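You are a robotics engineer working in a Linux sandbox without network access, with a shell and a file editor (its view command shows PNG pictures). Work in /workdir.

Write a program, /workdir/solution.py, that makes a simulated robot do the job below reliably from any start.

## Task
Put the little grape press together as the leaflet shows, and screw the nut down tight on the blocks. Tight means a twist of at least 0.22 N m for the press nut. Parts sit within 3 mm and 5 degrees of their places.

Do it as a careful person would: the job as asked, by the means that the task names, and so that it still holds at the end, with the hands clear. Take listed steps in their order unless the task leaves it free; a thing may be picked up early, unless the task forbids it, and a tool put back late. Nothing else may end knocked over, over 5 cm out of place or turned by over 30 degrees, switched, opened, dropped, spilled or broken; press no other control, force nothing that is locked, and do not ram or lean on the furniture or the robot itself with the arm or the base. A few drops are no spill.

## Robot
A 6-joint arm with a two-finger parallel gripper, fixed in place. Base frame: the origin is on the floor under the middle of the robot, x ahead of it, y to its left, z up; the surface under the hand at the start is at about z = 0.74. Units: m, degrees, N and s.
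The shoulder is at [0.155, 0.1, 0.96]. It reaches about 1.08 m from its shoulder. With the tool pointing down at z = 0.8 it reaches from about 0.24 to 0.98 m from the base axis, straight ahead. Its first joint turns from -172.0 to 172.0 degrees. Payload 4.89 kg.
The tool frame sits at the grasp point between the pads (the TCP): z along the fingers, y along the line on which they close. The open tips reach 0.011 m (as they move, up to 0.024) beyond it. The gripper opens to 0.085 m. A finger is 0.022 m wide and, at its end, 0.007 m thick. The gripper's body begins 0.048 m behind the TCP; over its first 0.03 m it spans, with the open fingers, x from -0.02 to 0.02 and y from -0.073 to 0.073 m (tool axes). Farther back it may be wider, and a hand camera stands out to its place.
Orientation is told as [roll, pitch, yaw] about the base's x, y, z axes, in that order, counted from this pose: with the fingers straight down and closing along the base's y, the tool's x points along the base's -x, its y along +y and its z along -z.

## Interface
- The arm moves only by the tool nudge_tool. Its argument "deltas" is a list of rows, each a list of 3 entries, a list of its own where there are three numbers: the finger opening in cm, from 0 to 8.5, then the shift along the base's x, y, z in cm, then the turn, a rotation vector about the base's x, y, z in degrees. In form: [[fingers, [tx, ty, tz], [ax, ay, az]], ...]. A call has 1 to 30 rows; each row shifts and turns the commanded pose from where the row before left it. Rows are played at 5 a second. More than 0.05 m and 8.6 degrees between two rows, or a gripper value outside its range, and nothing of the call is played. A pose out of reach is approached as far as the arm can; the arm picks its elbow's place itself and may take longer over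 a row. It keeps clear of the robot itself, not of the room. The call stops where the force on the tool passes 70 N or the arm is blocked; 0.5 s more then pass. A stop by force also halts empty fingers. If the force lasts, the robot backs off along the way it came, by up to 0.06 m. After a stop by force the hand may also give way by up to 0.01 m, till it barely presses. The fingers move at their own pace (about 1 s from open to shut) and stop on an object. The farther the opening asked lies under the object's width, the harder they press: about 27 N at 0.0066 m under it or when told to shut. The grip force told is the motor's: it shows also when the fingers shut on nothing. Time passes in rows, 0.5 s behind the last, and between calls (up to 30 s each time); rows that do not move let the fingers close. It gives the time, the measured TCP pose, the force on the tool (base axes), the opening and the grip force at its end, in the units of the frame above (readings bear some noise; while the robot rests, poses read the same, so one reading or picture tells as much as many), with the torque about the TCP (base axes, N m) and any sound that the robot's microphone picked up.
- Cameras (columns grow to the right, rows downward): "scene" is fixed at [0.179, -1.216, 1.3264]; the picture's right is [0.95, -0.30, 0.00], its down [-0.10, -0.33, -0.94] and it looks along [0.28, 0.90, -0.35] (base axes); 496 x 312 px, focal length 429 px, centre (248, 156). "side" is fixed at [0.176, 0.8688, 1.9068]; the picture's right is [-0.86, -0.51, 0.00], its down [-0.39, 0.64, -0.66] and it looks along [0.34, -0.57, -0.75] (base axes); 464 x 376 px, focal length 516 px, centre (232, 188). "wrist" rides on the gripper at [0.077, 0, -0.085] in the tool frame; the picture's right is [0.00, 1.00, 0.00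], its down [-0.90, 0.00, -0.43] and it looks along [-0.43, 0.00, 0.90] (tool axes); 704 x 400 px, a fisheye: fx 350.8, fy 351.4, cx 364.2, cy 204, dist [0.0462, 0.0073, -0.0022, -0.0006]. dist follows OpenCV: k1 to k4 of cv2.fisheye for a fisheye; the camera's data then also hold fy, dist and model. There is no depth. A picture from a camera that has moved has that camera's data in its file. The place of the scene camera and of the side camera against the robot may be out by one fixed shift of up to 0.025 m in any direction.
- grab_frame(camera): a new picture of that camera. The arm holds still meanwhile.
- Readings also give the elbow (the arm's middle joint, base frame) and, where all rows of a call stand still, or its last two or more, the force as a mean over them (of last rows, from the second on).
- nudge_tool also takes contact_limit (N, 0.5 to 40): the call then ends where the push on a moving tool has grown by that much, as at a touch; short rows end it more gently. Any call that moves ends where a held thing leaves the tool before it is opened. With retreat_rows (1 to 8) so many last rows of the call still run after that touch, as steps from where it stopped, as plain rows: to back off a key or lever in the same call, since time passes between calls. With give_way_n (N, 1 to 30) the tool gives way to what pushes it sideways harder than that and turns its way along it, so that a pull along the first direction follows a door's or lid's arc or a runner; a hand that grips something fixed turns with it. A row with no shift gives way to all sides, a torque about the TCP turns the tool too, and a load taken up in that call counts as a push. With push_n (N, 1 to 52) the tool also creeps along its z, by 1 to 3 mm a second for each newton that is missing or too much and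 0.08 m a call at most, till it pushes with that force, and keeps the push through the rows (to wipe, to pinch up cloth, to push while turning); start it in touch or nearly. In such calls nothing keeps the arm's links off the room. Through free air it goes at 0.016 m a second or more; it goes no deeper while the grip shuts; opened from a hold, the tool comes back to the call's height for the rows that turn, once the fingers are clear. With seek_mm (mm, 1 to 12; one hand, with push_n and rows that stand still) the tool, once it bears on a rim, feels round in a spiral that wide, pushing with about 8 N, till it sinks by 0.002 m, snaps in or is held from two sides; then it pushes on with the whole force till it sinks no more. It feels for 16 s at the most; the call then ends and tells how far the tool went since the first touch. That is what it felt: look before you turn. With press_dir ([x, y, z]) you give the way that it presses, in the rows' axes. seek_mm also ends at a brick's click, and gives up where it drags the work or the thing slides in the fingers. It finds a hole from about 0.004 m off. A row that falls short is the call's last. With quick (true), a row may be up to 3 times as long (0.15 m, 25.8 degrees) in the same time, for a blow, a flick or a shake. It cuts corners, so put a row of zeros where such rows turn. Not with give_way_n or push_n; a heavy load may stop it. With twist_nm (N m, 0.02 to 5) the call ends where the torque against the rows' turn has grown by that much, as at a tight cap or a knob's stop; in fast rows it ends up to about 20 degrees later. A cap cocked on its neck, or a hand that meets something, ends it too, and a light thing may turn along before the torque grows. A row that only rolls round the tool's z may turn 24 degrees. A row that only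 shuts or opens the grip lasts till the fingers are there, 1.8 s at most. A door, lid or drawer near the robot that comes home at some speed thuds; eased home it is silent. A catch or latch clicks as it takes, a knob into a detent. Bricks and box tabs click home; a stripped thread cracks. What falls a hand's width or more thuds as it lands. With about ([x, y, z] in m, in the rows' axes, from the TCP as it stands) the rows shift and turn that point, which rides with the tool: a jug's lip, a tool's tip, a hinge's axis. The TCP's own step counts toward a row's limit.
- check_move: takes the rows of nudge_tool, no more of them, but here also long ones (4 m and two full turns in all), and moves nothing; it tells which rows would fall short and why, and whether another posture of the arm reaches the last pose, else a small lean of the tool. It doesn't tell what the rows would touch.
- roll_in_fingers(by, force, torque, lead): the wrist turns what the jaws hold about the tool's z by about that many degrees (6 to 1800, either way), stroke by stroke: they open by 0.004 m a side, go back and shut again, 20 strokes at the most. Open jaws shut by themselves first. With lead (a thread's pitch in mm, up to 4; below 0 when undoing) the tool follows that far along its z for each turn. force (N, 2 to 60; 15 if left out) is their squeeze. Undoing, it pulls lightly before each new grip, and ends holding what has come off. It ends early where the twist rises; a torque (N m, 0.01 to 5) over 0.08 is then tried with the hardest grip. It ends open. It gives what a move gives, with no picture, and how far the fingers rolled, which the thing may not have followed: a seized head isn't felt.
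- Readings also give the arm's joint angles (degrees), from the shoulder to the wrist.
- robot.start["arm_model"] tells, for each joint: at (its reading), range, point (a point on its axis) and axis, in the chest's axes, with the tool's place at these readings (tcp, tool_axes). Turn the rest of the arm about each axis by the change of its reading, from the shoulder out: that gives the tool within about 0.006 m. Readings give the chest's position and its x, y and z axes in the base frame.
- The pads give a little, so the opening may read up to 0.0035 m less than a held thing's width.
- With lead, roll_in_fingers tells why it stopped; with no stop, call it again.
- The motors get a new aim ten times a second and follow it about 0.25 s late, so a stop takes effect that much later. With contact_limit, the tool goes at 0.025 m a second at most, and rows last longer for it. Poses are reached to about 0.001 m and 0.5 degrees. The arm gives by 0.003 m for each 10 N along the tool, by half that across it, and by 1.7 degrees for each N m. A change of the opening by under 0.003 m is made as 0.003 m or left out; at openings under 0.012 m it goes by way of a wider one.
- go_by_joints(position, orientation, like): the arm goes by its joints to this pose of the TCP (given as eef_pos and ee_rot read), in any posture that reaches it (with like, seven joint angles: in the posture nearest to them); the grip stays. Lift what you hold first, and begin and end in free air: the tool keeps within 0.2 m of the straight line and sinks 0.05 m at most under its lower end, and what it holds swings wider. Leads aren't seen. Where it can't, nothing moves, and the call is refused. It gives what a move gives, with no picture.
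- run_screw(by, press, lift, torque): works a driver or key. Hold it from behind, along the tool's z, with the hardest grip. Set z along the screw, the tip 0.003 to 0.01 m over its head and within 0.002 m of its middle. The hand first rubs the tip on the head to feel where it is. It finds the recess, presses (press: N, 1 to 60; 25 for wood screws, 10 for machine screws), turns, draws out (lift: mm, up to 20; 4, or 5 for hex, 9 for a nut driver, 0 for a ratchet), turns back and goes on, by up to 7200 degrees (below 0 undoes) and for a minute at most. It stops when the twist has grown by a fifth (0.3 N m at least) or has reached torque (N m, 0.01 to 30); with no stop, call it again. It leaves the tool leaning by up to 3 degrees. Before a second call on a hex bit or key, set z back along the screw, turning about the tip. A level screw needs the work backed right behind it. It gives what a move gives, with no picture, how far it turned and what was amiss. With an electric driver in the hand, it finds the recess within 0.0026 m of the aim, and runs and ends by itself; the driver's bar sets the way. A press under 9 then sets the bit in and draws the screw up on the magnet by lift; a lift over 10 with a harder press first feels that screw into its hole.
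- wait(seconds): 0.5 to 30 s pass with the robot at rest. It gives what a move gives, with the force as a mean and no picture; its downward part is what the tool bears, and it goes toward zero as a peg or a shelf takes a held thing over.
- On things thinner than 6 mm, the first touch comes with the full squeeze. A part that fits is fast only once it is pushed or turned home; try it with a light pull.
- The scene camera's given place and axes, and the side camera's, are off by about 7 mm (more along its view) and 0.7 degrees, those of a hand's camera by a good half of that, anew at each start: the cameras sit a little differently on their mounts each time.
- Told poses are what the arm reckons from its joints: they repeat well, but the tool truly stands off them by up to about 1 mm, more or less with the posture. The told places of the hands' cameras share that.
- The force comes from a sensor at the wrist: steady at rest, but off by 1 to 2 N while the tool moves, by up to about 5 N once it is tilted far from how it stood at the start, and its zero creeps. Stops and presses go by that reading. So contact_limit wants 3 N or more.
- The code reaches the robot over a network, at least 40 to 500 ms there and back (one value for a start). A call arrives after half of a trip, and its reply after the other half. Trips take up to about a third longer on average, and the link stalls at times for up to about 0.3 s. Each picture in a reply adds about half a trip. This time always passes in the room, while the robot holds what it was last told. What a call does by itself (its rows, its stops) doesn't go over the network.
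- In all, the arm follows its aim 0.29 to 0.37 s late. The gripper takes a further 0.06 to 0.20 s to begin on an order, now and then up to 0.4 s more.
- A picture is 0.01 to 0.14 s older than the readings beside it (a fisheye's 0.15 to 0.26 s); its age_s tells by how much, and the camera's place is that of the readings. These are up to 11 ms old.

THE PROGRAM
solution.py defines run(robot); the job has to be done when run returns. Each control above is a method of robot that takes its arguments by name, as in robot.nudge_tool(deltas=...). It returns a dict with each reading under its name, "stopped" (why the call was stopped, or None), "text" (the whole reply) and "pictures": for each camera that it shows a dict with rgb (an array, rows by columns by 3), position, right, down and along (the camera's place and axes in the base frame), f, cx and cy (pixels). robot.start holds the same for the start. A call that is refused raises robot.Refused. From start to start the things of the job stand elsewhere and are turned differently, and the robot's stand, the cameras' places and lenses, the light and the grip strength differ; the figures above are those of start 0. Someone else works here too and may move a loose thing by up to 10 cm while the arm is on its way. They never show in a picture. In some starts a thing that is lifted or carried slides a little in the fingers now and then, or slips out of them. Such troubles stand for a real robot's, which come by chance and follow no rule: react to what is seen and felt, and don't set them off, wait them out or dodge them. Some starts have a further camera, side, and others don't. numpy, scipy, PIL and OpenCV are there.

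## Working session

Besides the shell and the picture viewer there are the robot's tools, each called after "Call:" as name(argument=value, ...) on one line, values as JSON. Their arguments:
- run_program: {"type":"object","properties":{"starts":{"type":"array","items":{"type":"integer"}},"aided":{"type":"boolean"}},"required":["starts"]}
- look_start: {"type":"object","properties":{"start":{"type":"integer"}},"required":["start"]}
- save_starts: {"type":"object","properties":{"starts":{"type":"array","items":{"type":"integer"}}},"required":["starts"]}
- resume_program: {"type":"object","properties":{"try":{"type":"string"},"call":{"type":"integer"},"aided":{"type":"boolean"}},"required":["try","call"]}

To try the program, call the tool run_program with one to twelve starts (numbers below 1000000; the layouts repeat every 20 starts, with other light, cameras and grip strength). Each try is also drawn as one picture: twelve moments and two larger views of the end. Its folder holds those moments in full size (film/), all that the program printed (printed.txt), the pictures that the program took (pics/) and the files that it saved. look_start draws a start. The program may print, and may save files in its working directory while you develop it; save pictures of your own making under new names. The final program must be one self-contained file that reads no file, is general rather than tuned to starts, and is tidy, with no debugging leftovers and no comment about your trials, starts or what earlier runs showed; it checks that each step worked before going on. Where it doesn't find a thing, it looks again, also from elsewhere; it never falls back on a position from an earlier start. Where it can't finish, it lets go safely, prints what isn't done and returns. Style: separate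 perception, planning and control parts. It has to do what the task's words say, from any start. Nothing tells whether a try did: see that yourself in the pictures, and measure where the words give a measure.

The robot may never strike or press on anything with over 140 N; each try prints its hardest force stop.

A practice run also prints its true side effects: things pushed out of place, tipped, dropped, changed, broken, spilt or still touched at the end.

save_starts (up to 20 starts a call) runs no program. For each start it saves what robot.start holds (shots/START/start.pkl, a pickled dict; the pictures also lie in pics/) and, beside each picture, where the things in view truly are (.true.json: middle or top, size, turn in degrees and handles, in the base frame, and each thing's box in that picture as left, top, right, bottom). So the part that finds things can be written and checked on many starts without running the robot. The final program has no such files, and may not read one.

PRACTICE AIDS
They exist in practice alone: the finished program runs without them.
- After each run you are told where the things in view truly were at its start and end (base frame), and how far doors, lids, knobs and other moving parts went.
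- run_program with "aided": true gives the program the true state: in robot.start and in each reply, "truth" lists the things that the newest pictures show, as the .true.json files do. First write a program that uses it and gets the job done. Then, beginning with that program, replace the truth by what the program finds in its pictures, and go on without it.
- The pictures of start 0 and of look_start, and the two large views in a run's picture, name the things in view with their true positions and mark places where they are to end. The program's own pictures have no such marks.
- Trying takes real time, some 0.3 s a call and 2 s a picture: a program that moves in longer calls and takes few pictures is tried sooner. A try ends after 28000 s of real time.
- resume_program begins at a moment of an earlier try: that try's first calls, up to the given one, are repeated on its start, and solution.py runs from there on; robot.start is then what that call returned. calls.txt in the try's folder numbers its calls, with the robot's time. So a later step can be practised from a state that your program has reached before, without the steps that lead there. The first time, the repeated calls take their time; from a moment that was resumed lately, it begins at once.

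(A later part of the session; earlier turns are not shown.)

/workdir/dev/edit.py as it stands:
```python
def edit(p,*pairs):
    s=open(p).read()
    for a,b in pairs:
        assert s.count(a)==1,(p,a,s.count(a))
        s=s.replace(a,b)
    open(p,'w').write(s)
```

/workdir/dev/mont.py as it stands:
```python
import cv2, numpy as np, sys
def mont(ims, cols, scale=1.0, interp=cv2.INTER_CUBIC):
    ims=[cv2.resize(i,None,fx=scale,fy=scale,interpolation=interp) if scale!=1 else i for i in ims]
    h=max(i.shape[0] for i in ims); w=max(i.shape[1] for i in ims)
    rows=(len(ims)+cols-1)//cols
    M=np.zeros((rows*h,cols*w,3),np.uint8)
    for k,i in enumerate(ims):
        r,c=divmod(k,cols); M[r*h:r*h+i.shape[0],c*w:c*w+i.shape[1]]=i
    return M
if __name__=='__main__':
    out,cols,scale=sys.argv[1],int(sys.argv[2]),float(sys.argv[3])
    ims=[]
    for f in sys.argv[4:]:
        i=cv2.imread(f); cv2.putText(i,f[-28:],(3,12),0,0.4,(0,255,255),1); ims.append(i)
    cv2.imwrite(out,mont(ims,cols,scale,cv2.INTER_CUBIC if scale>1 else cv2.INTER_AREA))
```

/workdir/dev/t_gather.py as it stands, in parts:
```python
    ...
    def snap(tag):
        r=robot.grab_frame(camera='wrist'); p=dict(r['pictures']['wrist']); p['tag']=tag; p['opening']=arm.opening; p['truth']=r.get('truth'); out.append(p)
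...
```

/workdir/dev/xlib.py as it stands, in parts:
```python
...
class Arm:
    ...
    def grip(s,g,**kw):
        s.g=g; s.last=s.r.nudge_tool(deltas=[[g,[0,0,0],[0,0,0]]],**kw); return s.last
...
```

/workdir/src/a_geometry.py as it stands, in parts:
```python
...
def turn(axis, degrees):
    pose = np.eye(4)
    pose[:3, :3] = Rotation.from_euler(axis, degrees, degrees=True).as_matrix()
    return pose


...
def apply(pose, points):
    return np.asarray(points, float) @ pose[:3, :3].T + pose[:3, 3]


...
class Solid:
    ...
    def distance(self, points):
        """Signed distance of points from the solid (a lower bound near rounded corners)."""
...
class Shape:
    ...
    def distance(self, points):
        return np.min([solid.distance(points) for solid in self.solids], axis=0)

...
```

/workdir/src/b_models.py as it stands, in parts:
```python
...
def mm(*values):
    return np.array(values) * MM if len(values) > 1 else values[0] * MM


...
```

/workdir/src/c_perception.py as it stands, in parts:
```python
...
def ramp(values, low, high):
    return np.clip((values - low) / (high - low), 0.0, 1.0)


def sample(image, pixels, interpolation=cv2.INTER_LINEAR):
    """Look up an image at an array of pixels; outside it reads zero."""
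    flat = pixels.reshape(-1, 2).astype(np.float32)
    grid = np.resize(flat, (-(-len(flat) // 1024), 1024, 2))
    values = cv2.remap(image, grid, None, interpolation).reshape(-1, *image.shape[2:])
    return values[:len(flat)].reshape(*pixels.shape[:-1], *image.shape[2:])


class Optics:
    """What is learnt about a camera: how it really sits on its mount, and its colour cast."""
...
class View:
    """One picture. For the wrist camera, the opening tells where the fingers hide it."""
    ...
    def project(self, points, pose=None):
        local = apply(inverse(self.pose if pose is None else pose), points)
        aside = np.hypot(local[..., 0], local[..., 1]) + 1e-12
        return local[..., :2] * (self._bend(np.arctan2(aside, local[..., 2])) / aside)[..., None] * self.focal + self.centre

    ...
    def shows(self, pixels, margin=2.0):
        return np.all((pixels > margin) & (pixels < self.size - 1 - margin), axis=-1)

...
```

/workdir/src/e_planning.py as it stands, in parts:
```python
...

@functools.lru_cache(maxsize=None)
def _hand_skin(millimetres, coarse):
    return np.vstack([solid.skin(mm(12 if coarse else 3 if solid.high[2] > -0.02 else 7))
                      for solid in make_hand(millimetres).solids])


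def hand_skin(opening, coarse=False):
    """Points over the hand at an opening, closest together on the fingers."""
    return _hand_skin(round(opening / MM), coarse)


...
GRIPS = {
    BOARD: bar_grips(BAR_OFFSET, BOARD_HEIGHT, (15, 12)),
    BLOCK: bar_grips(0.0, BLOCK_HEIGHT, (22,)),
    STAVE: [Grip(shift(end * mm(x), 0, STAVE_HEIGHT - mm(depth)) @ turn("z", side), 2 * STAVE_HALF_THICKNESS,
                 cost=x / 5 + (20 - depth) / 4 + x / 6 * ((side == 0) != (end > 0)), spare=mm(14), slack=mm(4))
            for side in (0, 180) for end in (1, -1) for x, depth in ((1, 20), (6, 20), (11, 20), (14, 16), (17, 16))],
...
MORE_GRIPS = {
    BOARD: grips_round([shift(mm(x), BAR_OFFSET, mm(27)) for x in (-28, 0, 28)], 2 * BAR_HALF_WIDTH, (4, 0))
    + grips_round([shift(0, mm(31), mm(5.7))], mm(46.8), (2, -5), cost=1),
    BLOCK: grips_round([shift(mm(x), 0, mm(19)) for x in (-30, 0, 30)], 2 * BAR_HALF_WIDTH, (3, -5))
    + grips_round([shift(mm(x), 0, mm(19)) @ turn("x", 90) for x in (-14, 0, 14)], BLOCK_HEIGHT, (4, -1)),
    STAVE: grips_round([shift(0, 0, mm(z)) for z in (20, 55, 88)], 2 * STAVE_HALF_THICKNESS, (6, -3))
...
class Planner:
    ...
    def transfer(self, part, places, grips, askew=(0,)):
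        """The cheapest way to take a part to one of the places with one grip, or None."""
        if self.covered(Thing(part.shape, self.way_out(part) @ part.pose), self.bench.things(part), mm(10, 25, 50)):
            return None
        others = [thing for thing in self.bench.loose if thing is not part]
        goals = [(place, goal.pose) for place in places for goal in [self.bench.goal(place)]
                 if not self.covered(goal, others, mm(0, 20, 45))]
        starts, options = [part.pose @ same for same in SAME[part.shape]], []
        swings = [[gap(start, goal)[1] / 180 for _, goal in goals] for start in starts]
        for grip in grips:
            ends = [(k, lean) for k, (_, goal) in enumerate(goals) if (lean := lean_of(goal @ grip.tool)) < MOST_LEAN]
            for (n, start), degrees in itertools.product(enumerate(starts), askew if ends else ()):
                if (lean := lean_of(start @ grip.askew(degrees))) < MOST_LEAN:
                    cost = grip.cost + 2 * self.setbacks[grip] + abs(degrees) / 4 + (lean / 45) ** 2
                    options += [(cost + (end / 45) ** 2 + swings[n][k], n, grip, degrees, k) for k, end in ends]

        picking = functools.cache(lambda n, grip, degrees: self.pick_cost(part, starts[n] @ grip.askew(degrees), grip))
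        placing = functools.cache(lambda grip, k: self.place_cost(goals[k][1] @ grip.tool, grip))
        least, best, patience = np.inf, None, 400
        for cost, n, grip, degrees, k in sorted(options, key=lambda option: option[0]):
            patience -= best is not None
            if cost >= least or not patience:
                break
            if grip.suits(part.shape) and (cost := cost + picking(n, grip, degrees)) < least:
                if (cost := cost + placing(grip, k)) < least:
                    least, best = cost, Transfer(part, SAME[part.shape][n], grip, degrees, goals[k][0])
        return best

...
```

```bash
cd /workdir && cat dev/tr.sh; cat dev/t_log.py; ls runs | tail -30; bash dev/tr.sh 025_start18 14 22 | cut -c1-220
```

```text
#!/bin/bash
# tr.sh RUN [before] [after]: the log round each trouble
grep -v 'confidence\|  base \|  turn \|  run ' /workdir/runs/$1/log.txt | grep -B${2:-6} -A${3:-6} TROUBLE | cut -c1-150
import pickle, time, traceback
def err(pose):
    v=untwist(pose); return '['+' '.join('%.1f'%x for x in v[:3]*1e3)+' | '+' '.join('%.1f'%x for x in np.degrees(v[3:]))+']'
_LOG=[]; _CALLS=[]; _SNAP=[]; _A=[None]; _RESUME=None
SHAPES={s.name:s for s in (BLOCK,BOARD,STAVE,RACK,HOOP,FULL_RACK,NUT,PRESS,LEAFLET)}
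def note(*a):
    f=lambda x: '%.3g'%x if isinstance(x,(float,np.floating)) else str(np.round(x,4 if np.abs(x).max(initial=0)<.02 else 3).tolist()) if isinstance(x,np.ndarray) else str(x)[:90]
    _LOG.append('%3d '%len(_CALLS)+' '.join(map(f,a)))
def _pack(x):
    if isinstance(x,Thing): return ('T',x.shape.name,x.pose.tolist())
    if isinstance(x,Shape): return ('S',x.name)
    if isinstance(x,list): return [_pack(y) for y in x]
    if isinstance(x,np.ndarray): return ('A',x.tolist())
    return x
def _unpack(x):
    if isinstance(x,list): return [_unpack(y) for y in x]
    if isinstance(x,tuple) and x[0]=='T': return Thing(SHAPES[x[1]],x[2])
    if isinstance(x,tuple) and x[0]=='S': return SHAPES[x[1]]
    if isinstance(x,tuple) and x[0]=='A': return np.array(x[1])
    return x
_ALLGRIPS=[g for d in (GRIPS,MORE_GRIPS) for v in d.values() for g in v]
def snapshot(A):
    return dict(bench={k:_pack(v) for k,v in vars(A.bench).items()},offset=A.arm.optics.offset.tolist(),grey=A.arm.optics.grey.tolist(),asked=float(A.arm.asked_opening),
                held=_pack(A.arm.held),grip=A.arm.grip and _ALLGRIPS.index(A.arm.grip))
def restore(A,s):
    for k,v in s['bench'].items(): setattr(A.bench,k,_unpack(v))
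    A.bench.ground=A.bench.ground.astype(np.float32)
    A.arm.optics.offset=np.array(s['offset']); A.arm.optics.grey=np.array(s['grey'],np.float32); A.arm.asked_opening=s['asked']
    A.arm.held=_unpack(s['held']); A.arm.grip=None if s['grip'] is None else _ALLGRIPS[s['grip']]
class Recorder:
    def __init__(s,r): s._r=r; s.start=r.start; s.Refused=r.Refused
    def __getattr__(s,name):
        def call(**kw):
            _SNAP.append(snapshot(_A[0]))
            rep=getattr(s._r,name)(**kw); keep=dict(rep)
            keep['pictures']={k:dict(p,rgb=cv2.imencode('.png',np.asarray(p['rgb']))[1]) for k,p in (rep.get('pictures') or {}).items()}
            _CALLS.append((name,kw,keep))
            if rep.get('stopped') and not {'contact_limit','twist_nm','seek_mm'}&set(kw) or 'heard' in rep.get('text',''): note('!!',name,(rep.get('stopped') or '')[:60],[l for l in rep['text'].splitlines() if 'heard' in l])
            return rep
        return call
_init=Assembly.__init__
def _new_init(self,robot):
    if _RESUME: robot.start=dict(_RESUME['start'],**{k:v for k,v in robot.start.items() if k!='arm_model'})
    _init(self,robot); _A[0]=self
    if _RESUME: self.arm.kinematics.__init__(_RESUME['start']); restore(self,_RESUME)
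Assembly.__init__=_new_init
_run=run
def run(robot):
    t=time.process_time(); rec=Recorder(robot)
    try: _run(rec)
    except Exception: _LOG.append(traceback.format_exc()); print(_LOG[-1][-600:])
    finally:
        note('cpu',time.process_time()-t,'rss',__import__('resource').getrusage(0).ru_maxrss/1e3); _SNAP.append(snapshot(_A[0]))
        open('log.txt','w').write('\n'.join(_LOG)+'\n'); pickle.dump((rec.start,_CALLS),open('rec.pkl','wb')); pickle.dump((_SNAP,_RESUME),open('snap.pkl','wb'))
015_start3
016_start3
017_start3
018_start3
019_start0
019_start1
019_start3
019_start6
020_start6
021_start2
021_start4
021_start5
021_start7
021_start8
021_start9
022_start5
023_start10
023_start11
023_start12
023_start13
023_start14
023_start4
024_start14
025_start15
025_start16
025_start17
025_start18
025_start19
025_start20
025_start34
 79   left 0.797 [0.4 0.3 0.2 | 0.0 0.0 -0.2]
 79 plan block press 0 [-20.0 0.0 16.0 | -23.5 -0.0 178.5] [28.0 -0.0 75.0 | -0.0 -0.0 -90.0]
 81   confirm block 0.874 [0.2 -0.1 0.2 | 0.0 0.0 -2.5]
 83   confirm block 0.735 [-0.1 0.3 -0.2 | 0.0 0.0 0.0]
 84   shut 0.0178 24 [0.5 0.3 -0.2 | 0.0 -0.1 -0.0]
 87   hold 0.774 [1.3 -0.1 0.2 | -0.0 -0.2 -0.0]
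 89   hold 0.832 [1.4 -0.1 0.1 | -0.0 -0.2 -0.0]
 90   touch [0.2 -0.0 0.1 | -0.0 -0.1 -0.1] [0.2, 0.2, 0.8]
 93   left 0.936 [-0.4 0.2 0.8 | 0.0 0.0 -0.1]
 93 plan block press 0 [-20.0 0.0 16.0 | -23.5 -0.0 178.5] [-0.0 -28.0 107.0 | 0.0 0.0 180.0]
 95   confirm block 0.83 [-0.2 0.1 0.1 | 0.0 0.0 -4.3]
 97   confirm block 0.665 [0.0 -0.2 0.4 | 0.0 0.0 -0.0]
 98   shut 0.0178 24.2 [-0.0 0.6 -0.5 | 0.1 0.1 0.3]
100 !! nudge_tool stopped in row 17: the held thing left the tool; the command []
100 TROUBLE the block slipped out of the fingers [0.608, -0.08, 0.892]
112     refind press 0.937 [-0.1 0.1 -0.2 | 0.0 0.0 -0.1]
112     refind rack 0.816 [0.8 0.1 -0.4 | 0.0 0.0 -0.0]
112     locate block 0.814 [485.3 -197.8 747.7 | 60.0 82.1 82.1]
112     check block 0.838 [0.2 0.3 0.0 | 0.0 0.0 -0.3]
112     check block 0.836 [-0.5 0.2 0.2 | 0.0 0.0 -0.1]
112 plan block press 0 [20.0 0.0 16.0 | 0.0 15.0 0.0] [0.0 28.0 107.0 | 0.0 0.0 0.0]
115   confirm block 0.815 [0.9 -0.9 -0.0 | 0.0 0.0 -0.2]
117   confirm block 0.66 [0.0 0.0 0.1 | 0.0 0.0 0.2]
118   shut 0.0178 24 [0.0 0.6 0.1 | 0.0 0.1 -0.1]
121   hold 0.823 [1.0 -0.1 -0.1 | -0.0 -0.1 -0.0]
123   hold 0.774 [1.1 -0.1 -0.1 | -0.0 -0.1 -0.0]
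124   touch [0.3 -0.4 0.3 | -0.1 0.2 0.0] [0.1, 0.0, 0.7]
127   left 0.756 [0.1 0.3 0.7 | 0.0 0.0 -0.3]
127 plan block None 0 [-14.7 -0.7 19.0 | -41.8 -100.8 100.8] [585.1 -281.4 782.3 | 110.4 29.6 -110.4]
129   confirm block 0.872 [0.2 -0.3 0.5 | 0.0 0.1 -0.0]
131   confirm block 0.88 [0.2 0.2 0.0 | -0.0 -0.1 0.0]
132   shut 0.0381 23.1 [-0.3 -0.2 0.1 | -0.0 0.2 -0.1]
133 TROUBLE the block slipped out of the fingers [0.503, -0.192, 0.773]
145     refind press 0.95 [-0.5 0.5 0.2 | 0.0 0.0 0.1]
145     locate block 0.792 [523.8 -193.5 747.9 | 77.2 -55.1 -55.1]
145 plan block None 0 [-14.7 0.7 19.0 | 41.8 -100.8 -100.8] [552.6 -299.9 782.5 | -23.5 87.8 23.5]
148   confirm block 0.897 [-0.3 0.3 -0.1 | -0.0 -0.0 -0.0]
150   confirm block 0.866 [0.1 -0.3 -0.5 | -0.0 -0.0 -0.0]
151   shut 0.0381 24 [-0.3 -0.7 0.6 | -0.3 0.0 0.0]
154   hold 0.847 [-0.1 -0.0 1.8 | -0.0 -3.5 -0.0]
156   hold 0.86 [-0.1 -0.0 1.8 | -0.0 -3.5 -0.0]
157   touch [-0.3 0.1 0.6 | -0.1 -0.2 -0.2] [0.5, -0.7, 0.5]
160   left 0.85 [0.2 0.5 0.7 | -0.5 0.0 0.0]
160 plan block press 0 [20.0 0.0 16.0 | 0.0 35.0 0.0] [-0.0 -28.0 107.0 | 0.0 0.0 180.0]
162   confirm block 0.844 [-0.2 0.7 -1.7 | 0.7 0.0 -0.0]
164   confirm block 0.603 [0.5 -0.4 0.9 | -1.0 0.0 0.0]
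165   shut 0.0178 23.6 [0.5 -0.1 -1.0 | 0.6 -0.2 0.5]
168   hold 0.772 [0.3 -0.0 -0.9 | 0.0 -0.4 -0.1]
170   hold 0.787 [0.3 -0.0 -0.8 | 0.0 -0.4 -0.1]
171   touch [0.5 -0.5 0.4 | 0.0 -0.2 0.2] [0.3, -0.6, 0.7]
174   left 0.748 [-0.1 -0.9 -0.6 | 0.0 0.0 0.1]
174 plan stave press 0 [17.0 0.0 84.0 | 0.0 0.0 0.0] [-56.3 -32.5 45.0 | 0.0 0.0 120.0]
177   confirm stave 0.758 [0.2 0.1 0.1 | 0.0 0.0 0.9]
179   confirm stave 0.714 [0.6 -0.2 0.4 | 0.0 0.0 -0.5]
180   shut 0.0101 24.4 [-0.6 -0.3 -0.4 | 0.1 -0.1 0.4]
--
217   left 0.611 [0.4 0.6 0.2 | 0.0 0.0 0.6]
217 plan stave press 0 [-17.0 0.0 84.0 | 0.0 0.0 180.0] [41.8 49.8 45.0 | 0.0 0.0 -40.0]
219   confirm stave 0.742 [-0.3 0.2 -0.2 | 0.0 0.0 0.4]
221   confirm stave 0.787 [-0.2 0.1 0.4 | 0.0 0.0 -0.3]
222   shut 0.0101 23.8 [-0.4 -0.3 -0.6 | 0.1 -0.0 0.0]
226   hold 0.824 [-0.5 0.0 -0.2 | 0.0 0.5 0.0]
228   hold 0.75 [-0.5 0.1 -0.1 | 0.0 0.5 0.0]
229   touch [-0.3 0.5 -0.3 | 0.2 0.2 -0.0] [-0.2, 0.0, 0.6]
232   left 0.679 [0.4 0.0 -0.2 | 0.0 0.0 0.5]
232 plan stave press 0 [-1.0 0.0 80.0 | 0.0 0.0 0.0] [-64.0 11.3 45.0 | 0.0 0.0 80.0]
234   confirm stave 0.635 [0.4 0.1 0.1 | 0.0 0.0 -0.4]
236   confirm stave 0.909 [0.0 -0.2 0.5 | 0.0 0.0 0.6]
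237   shut 0.0101 23.2 [-0.4 -0.4 -0.5 | 0.3 0.0 -0.7]
239 !! nudge_tool stopped in row 6: the held thing left the tool; the commande []
239 TROUBLE the stave slipped out of the fingers [0.563, 0.173, 0.908]
251     refind press 0.858 [0.4 0.8 -0.0 | 0.0 0.0 -0.1]
251     refind rack 0.827 [-0.6 -0.5 -0.3 | 0.0 0.0 0.0]
251     locate stave 0.653 [560.1 174.8 746.7 | -0.0 0.0 88.9]
251     check stave 0.631 [-0.3 0.5 0.0 | 0.0 0.0 -0.6]
251     check stave 0.804 [0.1 -0.3 -0.2 | 0.0 0.0 0.2]
251     check stave 0.81 [-0.1 0.0 -0.1 | 0.0 0.0 -0.7]
251     check stave 0.791 [0.2 0.3 -0.4 | 0.0 0.0 0.8]
251 plan stave press 0 [-6.0 0.0 80.0 | 0.0 0.0 0.0] [-64.0 11.3 45.0 | 0.0 0.0 80.0]
254   confirm stave 0.662 [-0.7 -0.3 0.1 | -0.0 -0.0 -2.2]
256   confirm stave 0.811 [0.5 0.0 0.4 | 0.0 0.0 1.3]
257   shut 0.0101 24 [-0.4 0.1 -0.4 | -0.1 -0.1 -1.1]
260   hold 0.852 [0.2 0.0 -0.1 | -0.0 0.0 -0.0]
262   hold 0.85 [0.2 0.0 -0.1 | -0.0 -0.0 -0.0]
263   touch [-0.1 -0.1 -0.0 | -0.1 0.1 -0.1] [0.4, -0.1, 0.5]
266   left 0.623 [-0.1 0.5 -0.1 | 0.0 0.0 0.2]
266 plan stave press 0 [1.0 0.0 80.0 | 0.0 0.0 180.0] [64.0 11.3 45.0 | 0.0 0.0 -80.0]
268   confirm stave 0.662 [-1.2 0.5 0.5 | 0.0 0.0 0.4]
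270   confirm stave 0.654 [-0.0 -0.3 -0.6 | 0.0 0.0 -0.5]
271   shut 0.0101 23.8 [-0.1 1.0 0.6 | 0.0 0.2 0.3]
274   hold 0.9 [0.9 0.0 1.6 | -0.0 -0.4 0.0]
276   hold 0.872 [0.9 -0.0 1.6 | -0.0 -0.4 -0.0]
277   touch [0.4 0.3 1.1 | -0.0 0.0 0.1] [0.3, -0.3, 0.1]
```

```bash
cd /workdir && awk 'length>120{print FILENAME": "FNR": "length}' src/*.py | wc -l; awk 'length>120{print FILENAME": "FNR": "length}' src/*.py; python3 -m pyflakes solution.py 2>&1 | head
```

```text
16
src/a_geometry.py: 145: 123
src/a_geometry.py: 189: 121
src/c_perception.py: 65: 124
src/c_perception.py: 244: 125
src/c_perception.py: 577: 121
src/e_planning.py: 94: 122
src/e_planning.py: 267: 124
src/e_planning.py: 318: 121
src/e_planning.py: 341: 127
src/g_task.py: 33: 122
src/g_task.py: 44: 126
src/g_task.py: 94: 131
src/g_task.py: 205: 166
src/g_task.py: 218: 131
src/g_task.py: 336: 133
src/g_task.py: 380: 149
python3.13: No module named pyflakes
```

```bash
cd /workdir && cat dev/load.py; python3 - <<'E'
import pickle,numpy as np,cv2
for run in ('025_start18','023_start11'):
    s,c=pickle.load(open(f'runs/{run}/rec.pkl','rb'))
    for i in range(129,135):
        n,kw,r=c[i]
        print(run,i+1,n,{k:v for k,v in kw.items() if k!='deltas'},len(kw.get('deltas',[])),r['eef_pos'],r['ee_rot'],r['gripper_width'],r['grasp_force'],r['wrist_force'],r['stopped'])
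        if i in (132,): print(np.round([d[1] for d in kw.get('deltas',[])],2).tolist()); print(r['text'][:900])
E
```

```text
import glob,sys,pickle,json,time
sys.path.insert(0,'/workdir/dev')
from mont import mont
for _f in sorted(glob.glob('/workdir/src/[a-y]_*.py')): exec(compile(open(_f).read(),_f,'exec'))
def gathered(i):
    f=glob.glob(f'/workdir/runs/00[79]_start{i}/gather.pkl')[0]; out,tr=pickle.load(open(f,'rb')); o=Optics(); V={}
    for p in out:
        p['rgb']=cv2.imdecode(p['rgb'],1); V.setdefault(p['tag'],[]).append(View(p,o,p['opening']))
    T={}
    for t in tr:
        pose=upright(*t['centre'][:2],.74,t['yaw'])
        if t['name']=='grape press': T.setdefault(PRESS,[]).append(pose@shift(0,.013))
        if t['name']=='half board': T.setdefault(BOARD,[]).append(pose@shift(0,-.031))
        if t['name']=='notched block': T.setdefault(BLOCK,[]).append(pose)
        if t['name']=='oak stave': T.setdefault(STAVE,[]).append(pose@shift(0,0,.008))
    if i==17: V['press']=V['press'][1:]
    return V,T,o
GATH=(0,1,4,5,6,10,12,17,18)
def overlay(v,things,others=(),sc=1,col=(0,255,0),im=None):
    if im is None: im=cv2.resize(v.rgb[:,:,::-1],None,fx=sc,fy=sc,interpolation=cv2.INTER_CUBIC)
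    for th in things:
        P=apply(th.pose,th.shape.edges(apply(inverse(th.pose),v.eye))[0]); d=np.linalg.norm(P-v.eye,axis=1)
        ok=cast(list(things)+list(others),v.eye,(P-v.eye)/d[:,None],-.0007)[0]>d
        for p in v.project(P[ok]):
            x,y=np.round((p+.5)*sc-.5).astype(int)
            if 0<=x<im.shape[1] and 0<=y<im.shape[0]:
                im[y,x]=col
                if sc>=2: im[y:y+2,x:x+2]=col
    return im
def err(pose):
    v=untwist(pose); return '['+' '.join('%.1f'%x for x in v[:3]*1e3)+' | '+' '.join('%.1f'%x for x in np.degrees(v[3:]))+']'
def note(*a): pass
025_start18 130 nudge_tool {'contact_limit': 8} 21 [0.5124, -0.221, 0.7651] [-0.1, 44.8, -72.4] 0.056 0.0 [0.6, -0.1, 1.3] NoneTraceback (most recent call last):
  File "<stdin>", line 6, in <module>
KeyError: 'eef_pos'
```

```bash
cd /workdir && python3 - <<'E'
import pickle,numpy as np,cv2
ims=[]
for run in ('025_start18','023_start11'):
    s,c=pickle.load(open(f'runs/{run}/rec.pkl','rb'))
    for i in range(129,135):
        n,kw,r=c[i]
        if n=='grab_frame':
            ims.append(cv2.imdecode(r['pictures']['wrist']['rgb'],1)[:,:,::-1]); continue
        print(run,i+1,n,{k:v for k,v in kw.items() if k!='deltas'},len(kw.get('deltas',[])),r['eef_pos'],r['ee_rot'],r['gripper_width'],r['grasp_force'],r['wrist_force'],r['stopped'])
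        if i in (132,): print(np.round([d[1] for d in kw.get('deltas',[])],2).tolist()); print(r['text'][:900])
cv2.imwrite('tmp/v.png',np.hstack(ims[:2]))
E
```

```text
025_start18 130 nudge_tool {'contact_limit': 8} 21 [0.5124, -0.221, 0.7651] [-0.1, 44.8, -72.4] 0.056 0.0 [0.6, -0.1, 1.3] None
025_start18 132 nudge_tool {} 1 [0.5125, -0.2211, 0.7652] [0.0, 44.8, -72.4] 0.0381 23.1 [1.0, 0.2, 1.6] None
025_start18 133 nudge_tool {'contact_limit': 10} 10 [0.5126, -0.2208, 0.7901] [0.0, 44.8, -72.4] 0.0136 0.9 [0.6, 0.3, 1.1] stopped in row 10: the held thing left the tool; the commanded pose is now the measured one
[[0.0, 0.0, 0.2], [0.0, 0.0, 0.2], [0.0, -0.0, 0.0], [0.0, 0.0, 0.25], [0.0, 0.0, 0.35], [0.0, 0.0, 0.45], [0.0, 0.0, 0.45], [0.0, 0.0, 0.35], [0.0, 0.0, 0.25], [0.0, 0.0, 0.0]]
time_s: 345.6
eef_pos: [0.5126, -0.2208, 0.7901]
ee_rot: [0.0, 44.8, -72.4]
wrist_force: [0.6, 0.3, 1.1]
torque: [-0.12, -0.11, 0.0]
gripper_width: 0.0136
grasp_force: 0.9
joint angles: [-49.4, 37.5, 0.0, 95.5, 90.6, 74.1, 16.7]
elbow: [0.234, -0.192, 1.297]
joints allow a turn about the tool's z of: [150.0, -190.0]
chest position: [0.0001, 0.0001, 0.9601]
chest axes: [[1.0, 0.0, 0.0], [0.0, 1.0, 0.0], [0.0, 0.0, 1.0]]
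stopped in row 10: the held thing left the tool; the commanded pose is now the measured one
025_start18 134 nudge_tool {} 5 [0.5123, -0.2208, 0.8303] [0.0, 44.7, -72.4] 0.0 18.7 [0.5, 0.0, 1.1] None
025_start18 135 nudge_tool {} 16 [0.534, -0.2045, 0.97] [-0.2, 25.5, -23.5] 0.0847 0.0 [0.2, -0.3, 0.5] None
023_start11 130 nudge_tool {'contact_limit': 8} 21 [0.6916, -0.366, 0.7656] [-0.4, -45.1, -16.8] 0.056 0.0 [-0.5, 0.7, -0.6] None
023_start11 132 nudge_tool {} 1 [0.6916, -0.366, 0.7657] [-0.4, -45.1, -16.8] 0.0379 20.5 [-0.6, 0.4, -0.4] None
023_start11 133 nudge_tool {'contact_limit': 15} 9 [0.6915, -0.3658, 0.7896] [-0.4, -45.1, -16.8] 0.0 9.5 [-0.7, 0.5, -1.0] stopped in row 8: the held thing left the tool; the commanded pose is now the measured one
[[0.0, 0.0, 0.21], [-0.0, 0.0, 0.27], [0.0, 0.0, 0.35], [0.0, 0.0, 0.41], [0.0, 0.0, 0.41], [0.0, 0.0, 0.35], [0.0, 0.0, 0.27], [-0.0, 0.0, 0.21], [0.0, 0.0, 0.0]]
time_s: 323.0
eef_pos: [0.6915, -0.3658, 0.7896]
ee_rot: [-0.4, -45.1, -16.8]
wrist_force: [-0.7, 0.5, -1.0]
torque: [-0.09, -0.21, 0.0]
gripper_width: 0.0
grasp_force: 9.5
joint angles: [-47.7, 46.7, 0.0, 108.8, 196.3, 69.0, -22.9]
elbow: [0.2731, -0.2242, 1.252]
joints allow a turn about the tool's z of: [190.0, -150.0]
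chest position: [-0.0001, 0.0001, 0.9601]
chest axes: [[1.0, 0.0, 0.0], [0.0, 1.0, 0.0], [0.0, 0.0, 1.0]]
stopped in row 8: the held thing left the tool; the commanded pose is now the measured one
023_start11 134 nudge_tool {} 6 [0.6912, -0.3658, 0.8293] [-0.4, -45.1, -16.8] 0.0 12.4 [-0.2, 0.3, -0.7] None
023_start11 135 nudge_tool {} 12 [0.5851, -0.3034, 0.9332] [0.0, -19.4, -30.1] 0.0853 0.0 [-0.7, 0.9, -0.1] None
```

```bash
cd /workdir && ls tmp | head -80; ls dev; ls runs/025_start18 runs/025_start18/pics | head -30
```

```text
a.png
b.png
c.png
c1.py
det0.pkl
det1.pkl
det10.pkl
det12.pkl
det17.pkl
det18.pkl
det4.pkl
det5.pkl
det6.pkl
e.py
e1.py
e2.py
e3.py
e4.py
e5.py
h.py
hold_rows.pkl
m1.pkl
m1.py
m2.pkl
m2.py
m3.pkl
m3.py
m4.py
m5.py
m6.py
pads_data.pkl
q.py
t_flip.py
t_nut.py
t_nut2.py
t_nut3.py
t_resume.py
t_stop.py
v.png
build.py
edit.py
geo.py
lay.py
load.py
meas.py
mont.py
o_detect.py
o_final.py
o_flip.py
o_hold.py
o_pads.py
o_plan.py
o_prof.py
o_slide.py
ortho.py
replay.py
resume.py
slips.py
state.py
sum.py
t_gather.py
t_log.py
t_probe.py
tr.sh
xlib.py
runs/025_start18:
calls.txt
film
film.png
log.txt
pics
printed.txt
rec.pkl
snap.pkl
solution.py

runs/025_start18/pics:
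000_scene.json
000_scene.png
000_side.json
000_side.png
000_wrist.json
000_wrist.png
002_wrist.json
002_wrist.png
005_wrist.json
005_wrist.png
007_wrist.json
007_wrist.png
010_wrist.json
010_wrist.png
012_wrist.json
012_wrist.png
015_wrist.json
015_wrist.png
```

View /workdir/start0/pics/000_scene.png

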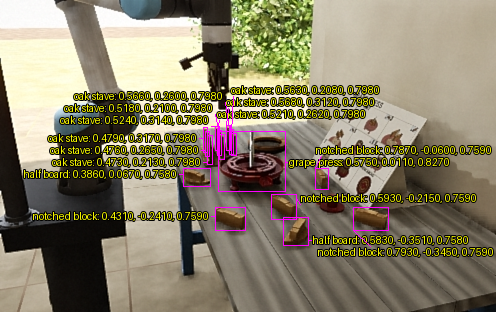

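```bash
cd /workdir && cat dev/state.py; ls *.png 2>/dev/null; ls runs | head -20; cat > tmp/leaf.py <<'E'
exec(open('dev/load.py').read())
import glob
best=[]
for run in ('025_start15','025_start16','025_start17','025_start18','025_start19','025_start20','025_start34'):
    s,c=pickle.load(open(f'runs/{run}/rec.pkl','rb')); snaps,_=pickle.load(open(f'runs/{run}/snap.pkl','rb'))
    L=np.array(snaps[-1]['bench']['leaflet'][2])@turn('x',-27); o=Optics(); o.offset=np.array(snaps[-1]['offset'])
    for i,(n,kw,r) in enumerate(c):
        if n!='grab_frame': continue
        p=dict(r['pictures']['wrist']); p['rgb']=np.zeros((400,704,3),np.uint8); v=View(p,o,0.085)
        q=v.project(apply(L,[(-.21,0,.01),(.21,0,.01),(.21,0,.3),(-.21,0,.3)]))
        if v.shows(q,-20).all(): best.append((cv2.contourArea(q.astype(np.float32)),run,i,L,o,r))
best.sort(key=lambda b:-b[0]); print([(int(b[0]),b[1],b[2]) for b in best[:5]])
a,run,i,L,o,r=best[0]; p=dict(r['pictures']['wrist']); p['rgb']=cv2.imdecode(p['rgb'],1); v=View(p,o,.085)
x,z=np.meshgrid(np.linspace(-.23,.23,1100),np.linspace(.32,-.01,790)); im=sample(v.rgb,v.project(apply(L,np.stack([x,0*x,z],-1))),cv2.INTER_CUBIC)
cv2.imwrite('tmp/v.png',im[:,:,::-1])
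E
rm -f tmp/v.png; python3 tmp/leaf.py
```

```text
"""Recorded tries: the program's state before a call, and that call's picture"""
exec(open('/workdir/dev/load.py').read())
import types
SHAPES={s.name:s for s in (BLOCK,BOARD,STAVE,RACK,HOOP,FULL_RACK,NUT,PRESS,LEAFLET)}
ALLGRIPS=[g for d in (GRIPS,MORE_GRIPS) for v in d.values() for g in v]
def unpack(x):
    if isinstance(x,list): return [unpack(y) for y in x]
    if isinstance(x,tuple) and x[0]=='T': return Thing(SHAPES[x[1]],x[2])
    if isinstance(x,tuple) and x[0]=='A': return np.array(x[1])
    return x
@functools.lru_cache(maxsize=3)
def record(d):
    return pickle.load(open(f'/workdir/runs/{d}/rec.pkl','rb'))+pickle.load(open(f'/workdir/runs/{d}/snap.pkl','rb'))
def state(d,n,after=False):
    """n as in log.txt: the number of calls made"""
    start,calls,snaps,res=record(d); s=snaps[n if after else n-1]; b=Bench()
    for k,v in s['bench'].items(): setattr(b,k,unpack(v))
    b.ground=b.ground.astype(np.float32); o=Optics(); o.offset=np.array(s['offset']); o.grey=np.array(s['grey'],np.float32)
    S=types.SimpleNamespace(bench=b,optics=o,held=unpack(s['held']),grip=None if s['grip'] is None else ALLGRIPS[s['grip']],view=None,reply=calls[n-1][2])
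    S.planner=Planner(Kinematics(res['start'] if res else start),b); S.view=view_at(d,n,o)
    return S
def view_at(d,n,o):
    start,calls,_,_=record(d)
    if calls[n-1][0]!='grab_frame': return None
    w=next((c[2]['gripper_width'] for c in calls[:n][::-1] if 'gripper_width' in c[2]),start['gripper_width']); p=calls[n-1][2]['pictures']['wrist']
    return View(dict(p,rgb=cv2.imdecode(p['rgb'],1)),o,w)
def looks(d,lo=1,hi=10**9): return [n+1 for n,c in enumerate(record(d)[1]) if c[0]=='grab_frame' and lo<=n+1<=hi]
def save(ims,cols=2,scale=1.0): cv2.imwrite('/workdir/tmp/v.png',mont(ims,cols,scale,cv2.INTER_AREA))
def label(im,t): im=im.copy(); cv2.putText(im,str(t),(5,20),0,.7,(255,0,0),2); return im
002_start0
003_start3
004_start3
005_start3
006_start17
007_start0
007_start17
008_start17
009_start1
009_start10
009_start12
009_start18
009_start4
009_start5
009_start6
010_start3
011_start3
012_start0
012_start1
012_start3
[(62245, '025_start20', 19), (59148, '025_start20', 17), (39474, '025_start18', 161), (37401, '025_start18', 163)]
```

View /workdir/tmp/v.png

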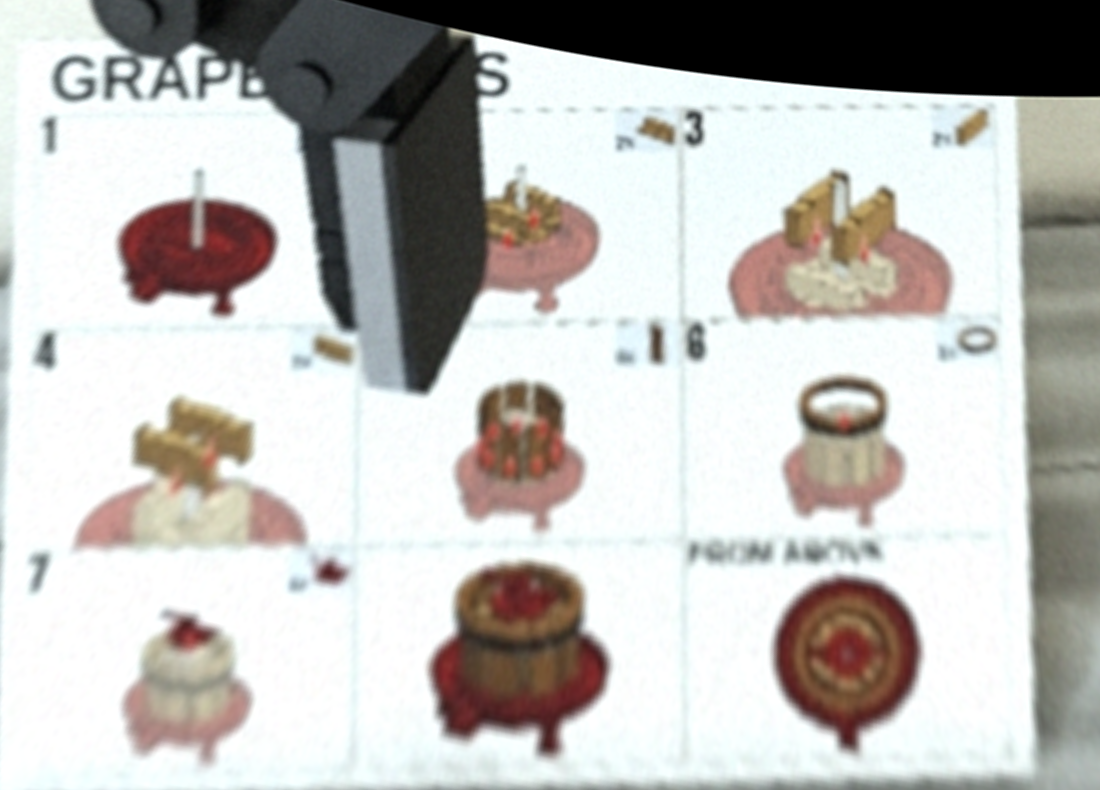

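```bash
cd /workdir && cp -r src tmp/src_025 && cat dev/edit.py && cat dev/o_plan.py && python3 - <<'E'
import sys; sys.path.insert(0,'dev')
from edit import edit
edit('src/e_planning.py',
('''    @functools.lru_cache(maxsize=None)
    def suits(self, shape):
        return shape.distance(apply(self.tool, hand_skin(self.width + mm(3)))).min() > 0
''','''    @functools.lru_cache(maxsize=None)
    def weakness(self, shape):
        """A cost for how few square mm of the pads bear on the part; inf if the rest of the hand would touch it."""
        if shape.distance(apply(self.tool, hand_skin(self.width + mm(3)))).min() <= 0:
            return np.inf
        pads = ([(mm(x), side * (self.width / 2 - mm(1)), mm(z)) for x in range(-10, 11) for z in range(1, 37)]
                for side in (1, -1))
        area = min(np.sum(shape.distance(apply(self.tips, pad)) < 0) for pad in pads)
        return float(4 * ramp(-area, -180, -40))
'''),
('''            if grip.suits(part.shape) and (cost := cost + picking(n, grip, degrees)) < least:
''','''            if (cost := cost + grip.weakness(part.shape)) < least and (cost := cost + picking(n, grip, degrees)) < least:
'''))
E
cat > tmp/w.py <<'E'
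exec(open('dev/load.py').read())
for sh in GRIPS:
    print(sh.name, np.round([g.weakness(sh) for g in GRIPS[sh]],1).tolist())
    w=np.array([g.weakness(sh) for g in MORE_GRIPS[sh]]); print('   more',len(w),np.isinf(w).sum(),np.histogram(w[np.isfinite(w)],[0,.01,1,2,3,3.99,5])[0])
E
python3 tmp/w.py
```

```text
def edit(p,*pairs):
    s=open(p).read()
    for a,b in pairs:
        assert s.count(a)==1,(p,a,s.count(a))
        s=s.replace(a,b)
    open(p,'w').write(s)
"""dry run of the planner on recorded survey results"""
exec(open('/workdir/dev/load.py').read())
SH={s.name:s for s in (BLOCK,BOARD,STAVE,RACK,HOOP,FULL_RACK,NUT,PRESS,LEAFLET)}
def bench_of(i):
    off,grey,P,L,F=pickle.load(open(f'/workdir/tmp/det{i}.pkl','rb')); b=Bench(); b.press=Thing(PRESS,P); b.leaflet=Thing(LEAFLET,L)
    for n,p in F:
        if SH[n] is FULL_RACK: b.rack=Thing(RACK,p); b.loose+=[Thing(STAVE,p@q) for q in RACK_PLACES]
        else: b.loose.append(Thing(SH[n],p))
    b.mark_ground(); return b,Planner(Kinematics(pickle.load(open(f'/workdir/shots/{i}/start.pkl','rb'))),b)
def dry(b,pl,verbose=True,most=30):
    at=pl.kinematics.home; out=[]
    for _ in range(most):
        places=b.next_places()
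        if not places: return True
        t0=time.time(); tr=pl.next_transfer(places); t1=time.time()
        if tr is None: print('NO PLAN',places[0].shape.name); return False
        part,same,grip,askew,place=tr; part.pose=part.pose@same; tool=part.pose@grip.askew(askew)
        w1=pl.route(at,raised(tool,HOVER),grip.approach,None,LOW); b.forget(part); held=Thing(part.shape,inverse(grip.tool)); goal=b.goal(place)
        w2=pl.route(raised(tool,.025),raised(goal.pose@shift(0,place.aside),place.entry+.025)@grip.tool,grip.width,held,LOW)
        top=w2 and [round((p@held.pose)[2,3]*1e3-b.level*1e3) for p in w2[::len(w2)//6]]
        if verbose or not w1 or not w2 or place.base is not PRESS or askew: print(' ',part.shape.name,place.base and place.base.name,askew,err(grip.tips),'r%.2f'%pl.kinematics.polar(part.middle)[0],'lean %d %d'%(lean_of(tool),lean_of(goal.pose@grip.tool)),bool(w1),top,'%.1f %.1f'%(t1-t0,time.time()-t1))
        b.adopt(goal); at=goal.pose@grip.tool; at=raised(at,max(.04,pl.headroom(at,WIDEST,None)))
if __name__=='__main__':
    for k,i in enumerate(map(int,sys.argv[1:])): print(i); print(dry(*bench_of(i),k==0))
half board [0.0, 0.0, 0.0, 0.0, 0.0, 0.0, 0.0, 0.0, 0.0, 0.0, 0.0, 0.0, 0.0, 0.0, 0.0, 0.0, 0.0, 0.0, 0.0, 0.0, 0.0, 0.0, 0.0, 0.0, 0.0, 0.0, 0.0, 0.0, 0.0, 0.0, 0.0, 0.0]
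   more 384 148 [103  45  36   4  20  28]
block [0.0, 0.0, 0.0, 0.0, 0.0, 0.0, 0.0, 0.0, 0.0, 0.0, 0.0, 0.0, 0.0, 0.0, 0.0, 0.0]
   more 576 40 [404  56  28  24  24   0]
stave [0.0, 0.0, 0.0, 0.0, 0.4, 0.0, 0.0, 0.0, 0.0, 0.4, 0.0, 0.0, 0.0, 0.0, 0.4, 0.0, 0.0, 0.0, 0.0, 0.4]
   more 720 76 [314  69  57  46  62  96]
hoop [0.0, 0.0, 0.0, 0.0, 0.0, 0.0, 0.0, 0.0, 0.0, 0.0, 0.0, 0.0, 0.0, 0.0, 0.0, 0.0, 0.0, 0.0, 0.0, 0.0, 0.0, 0.0, 0.0, 0.0]
   more 48 40 [0 8 0 0 0 0]
nut [0.0, 0.0]
   more 288 180 [78 30  0  0  0  0]
```

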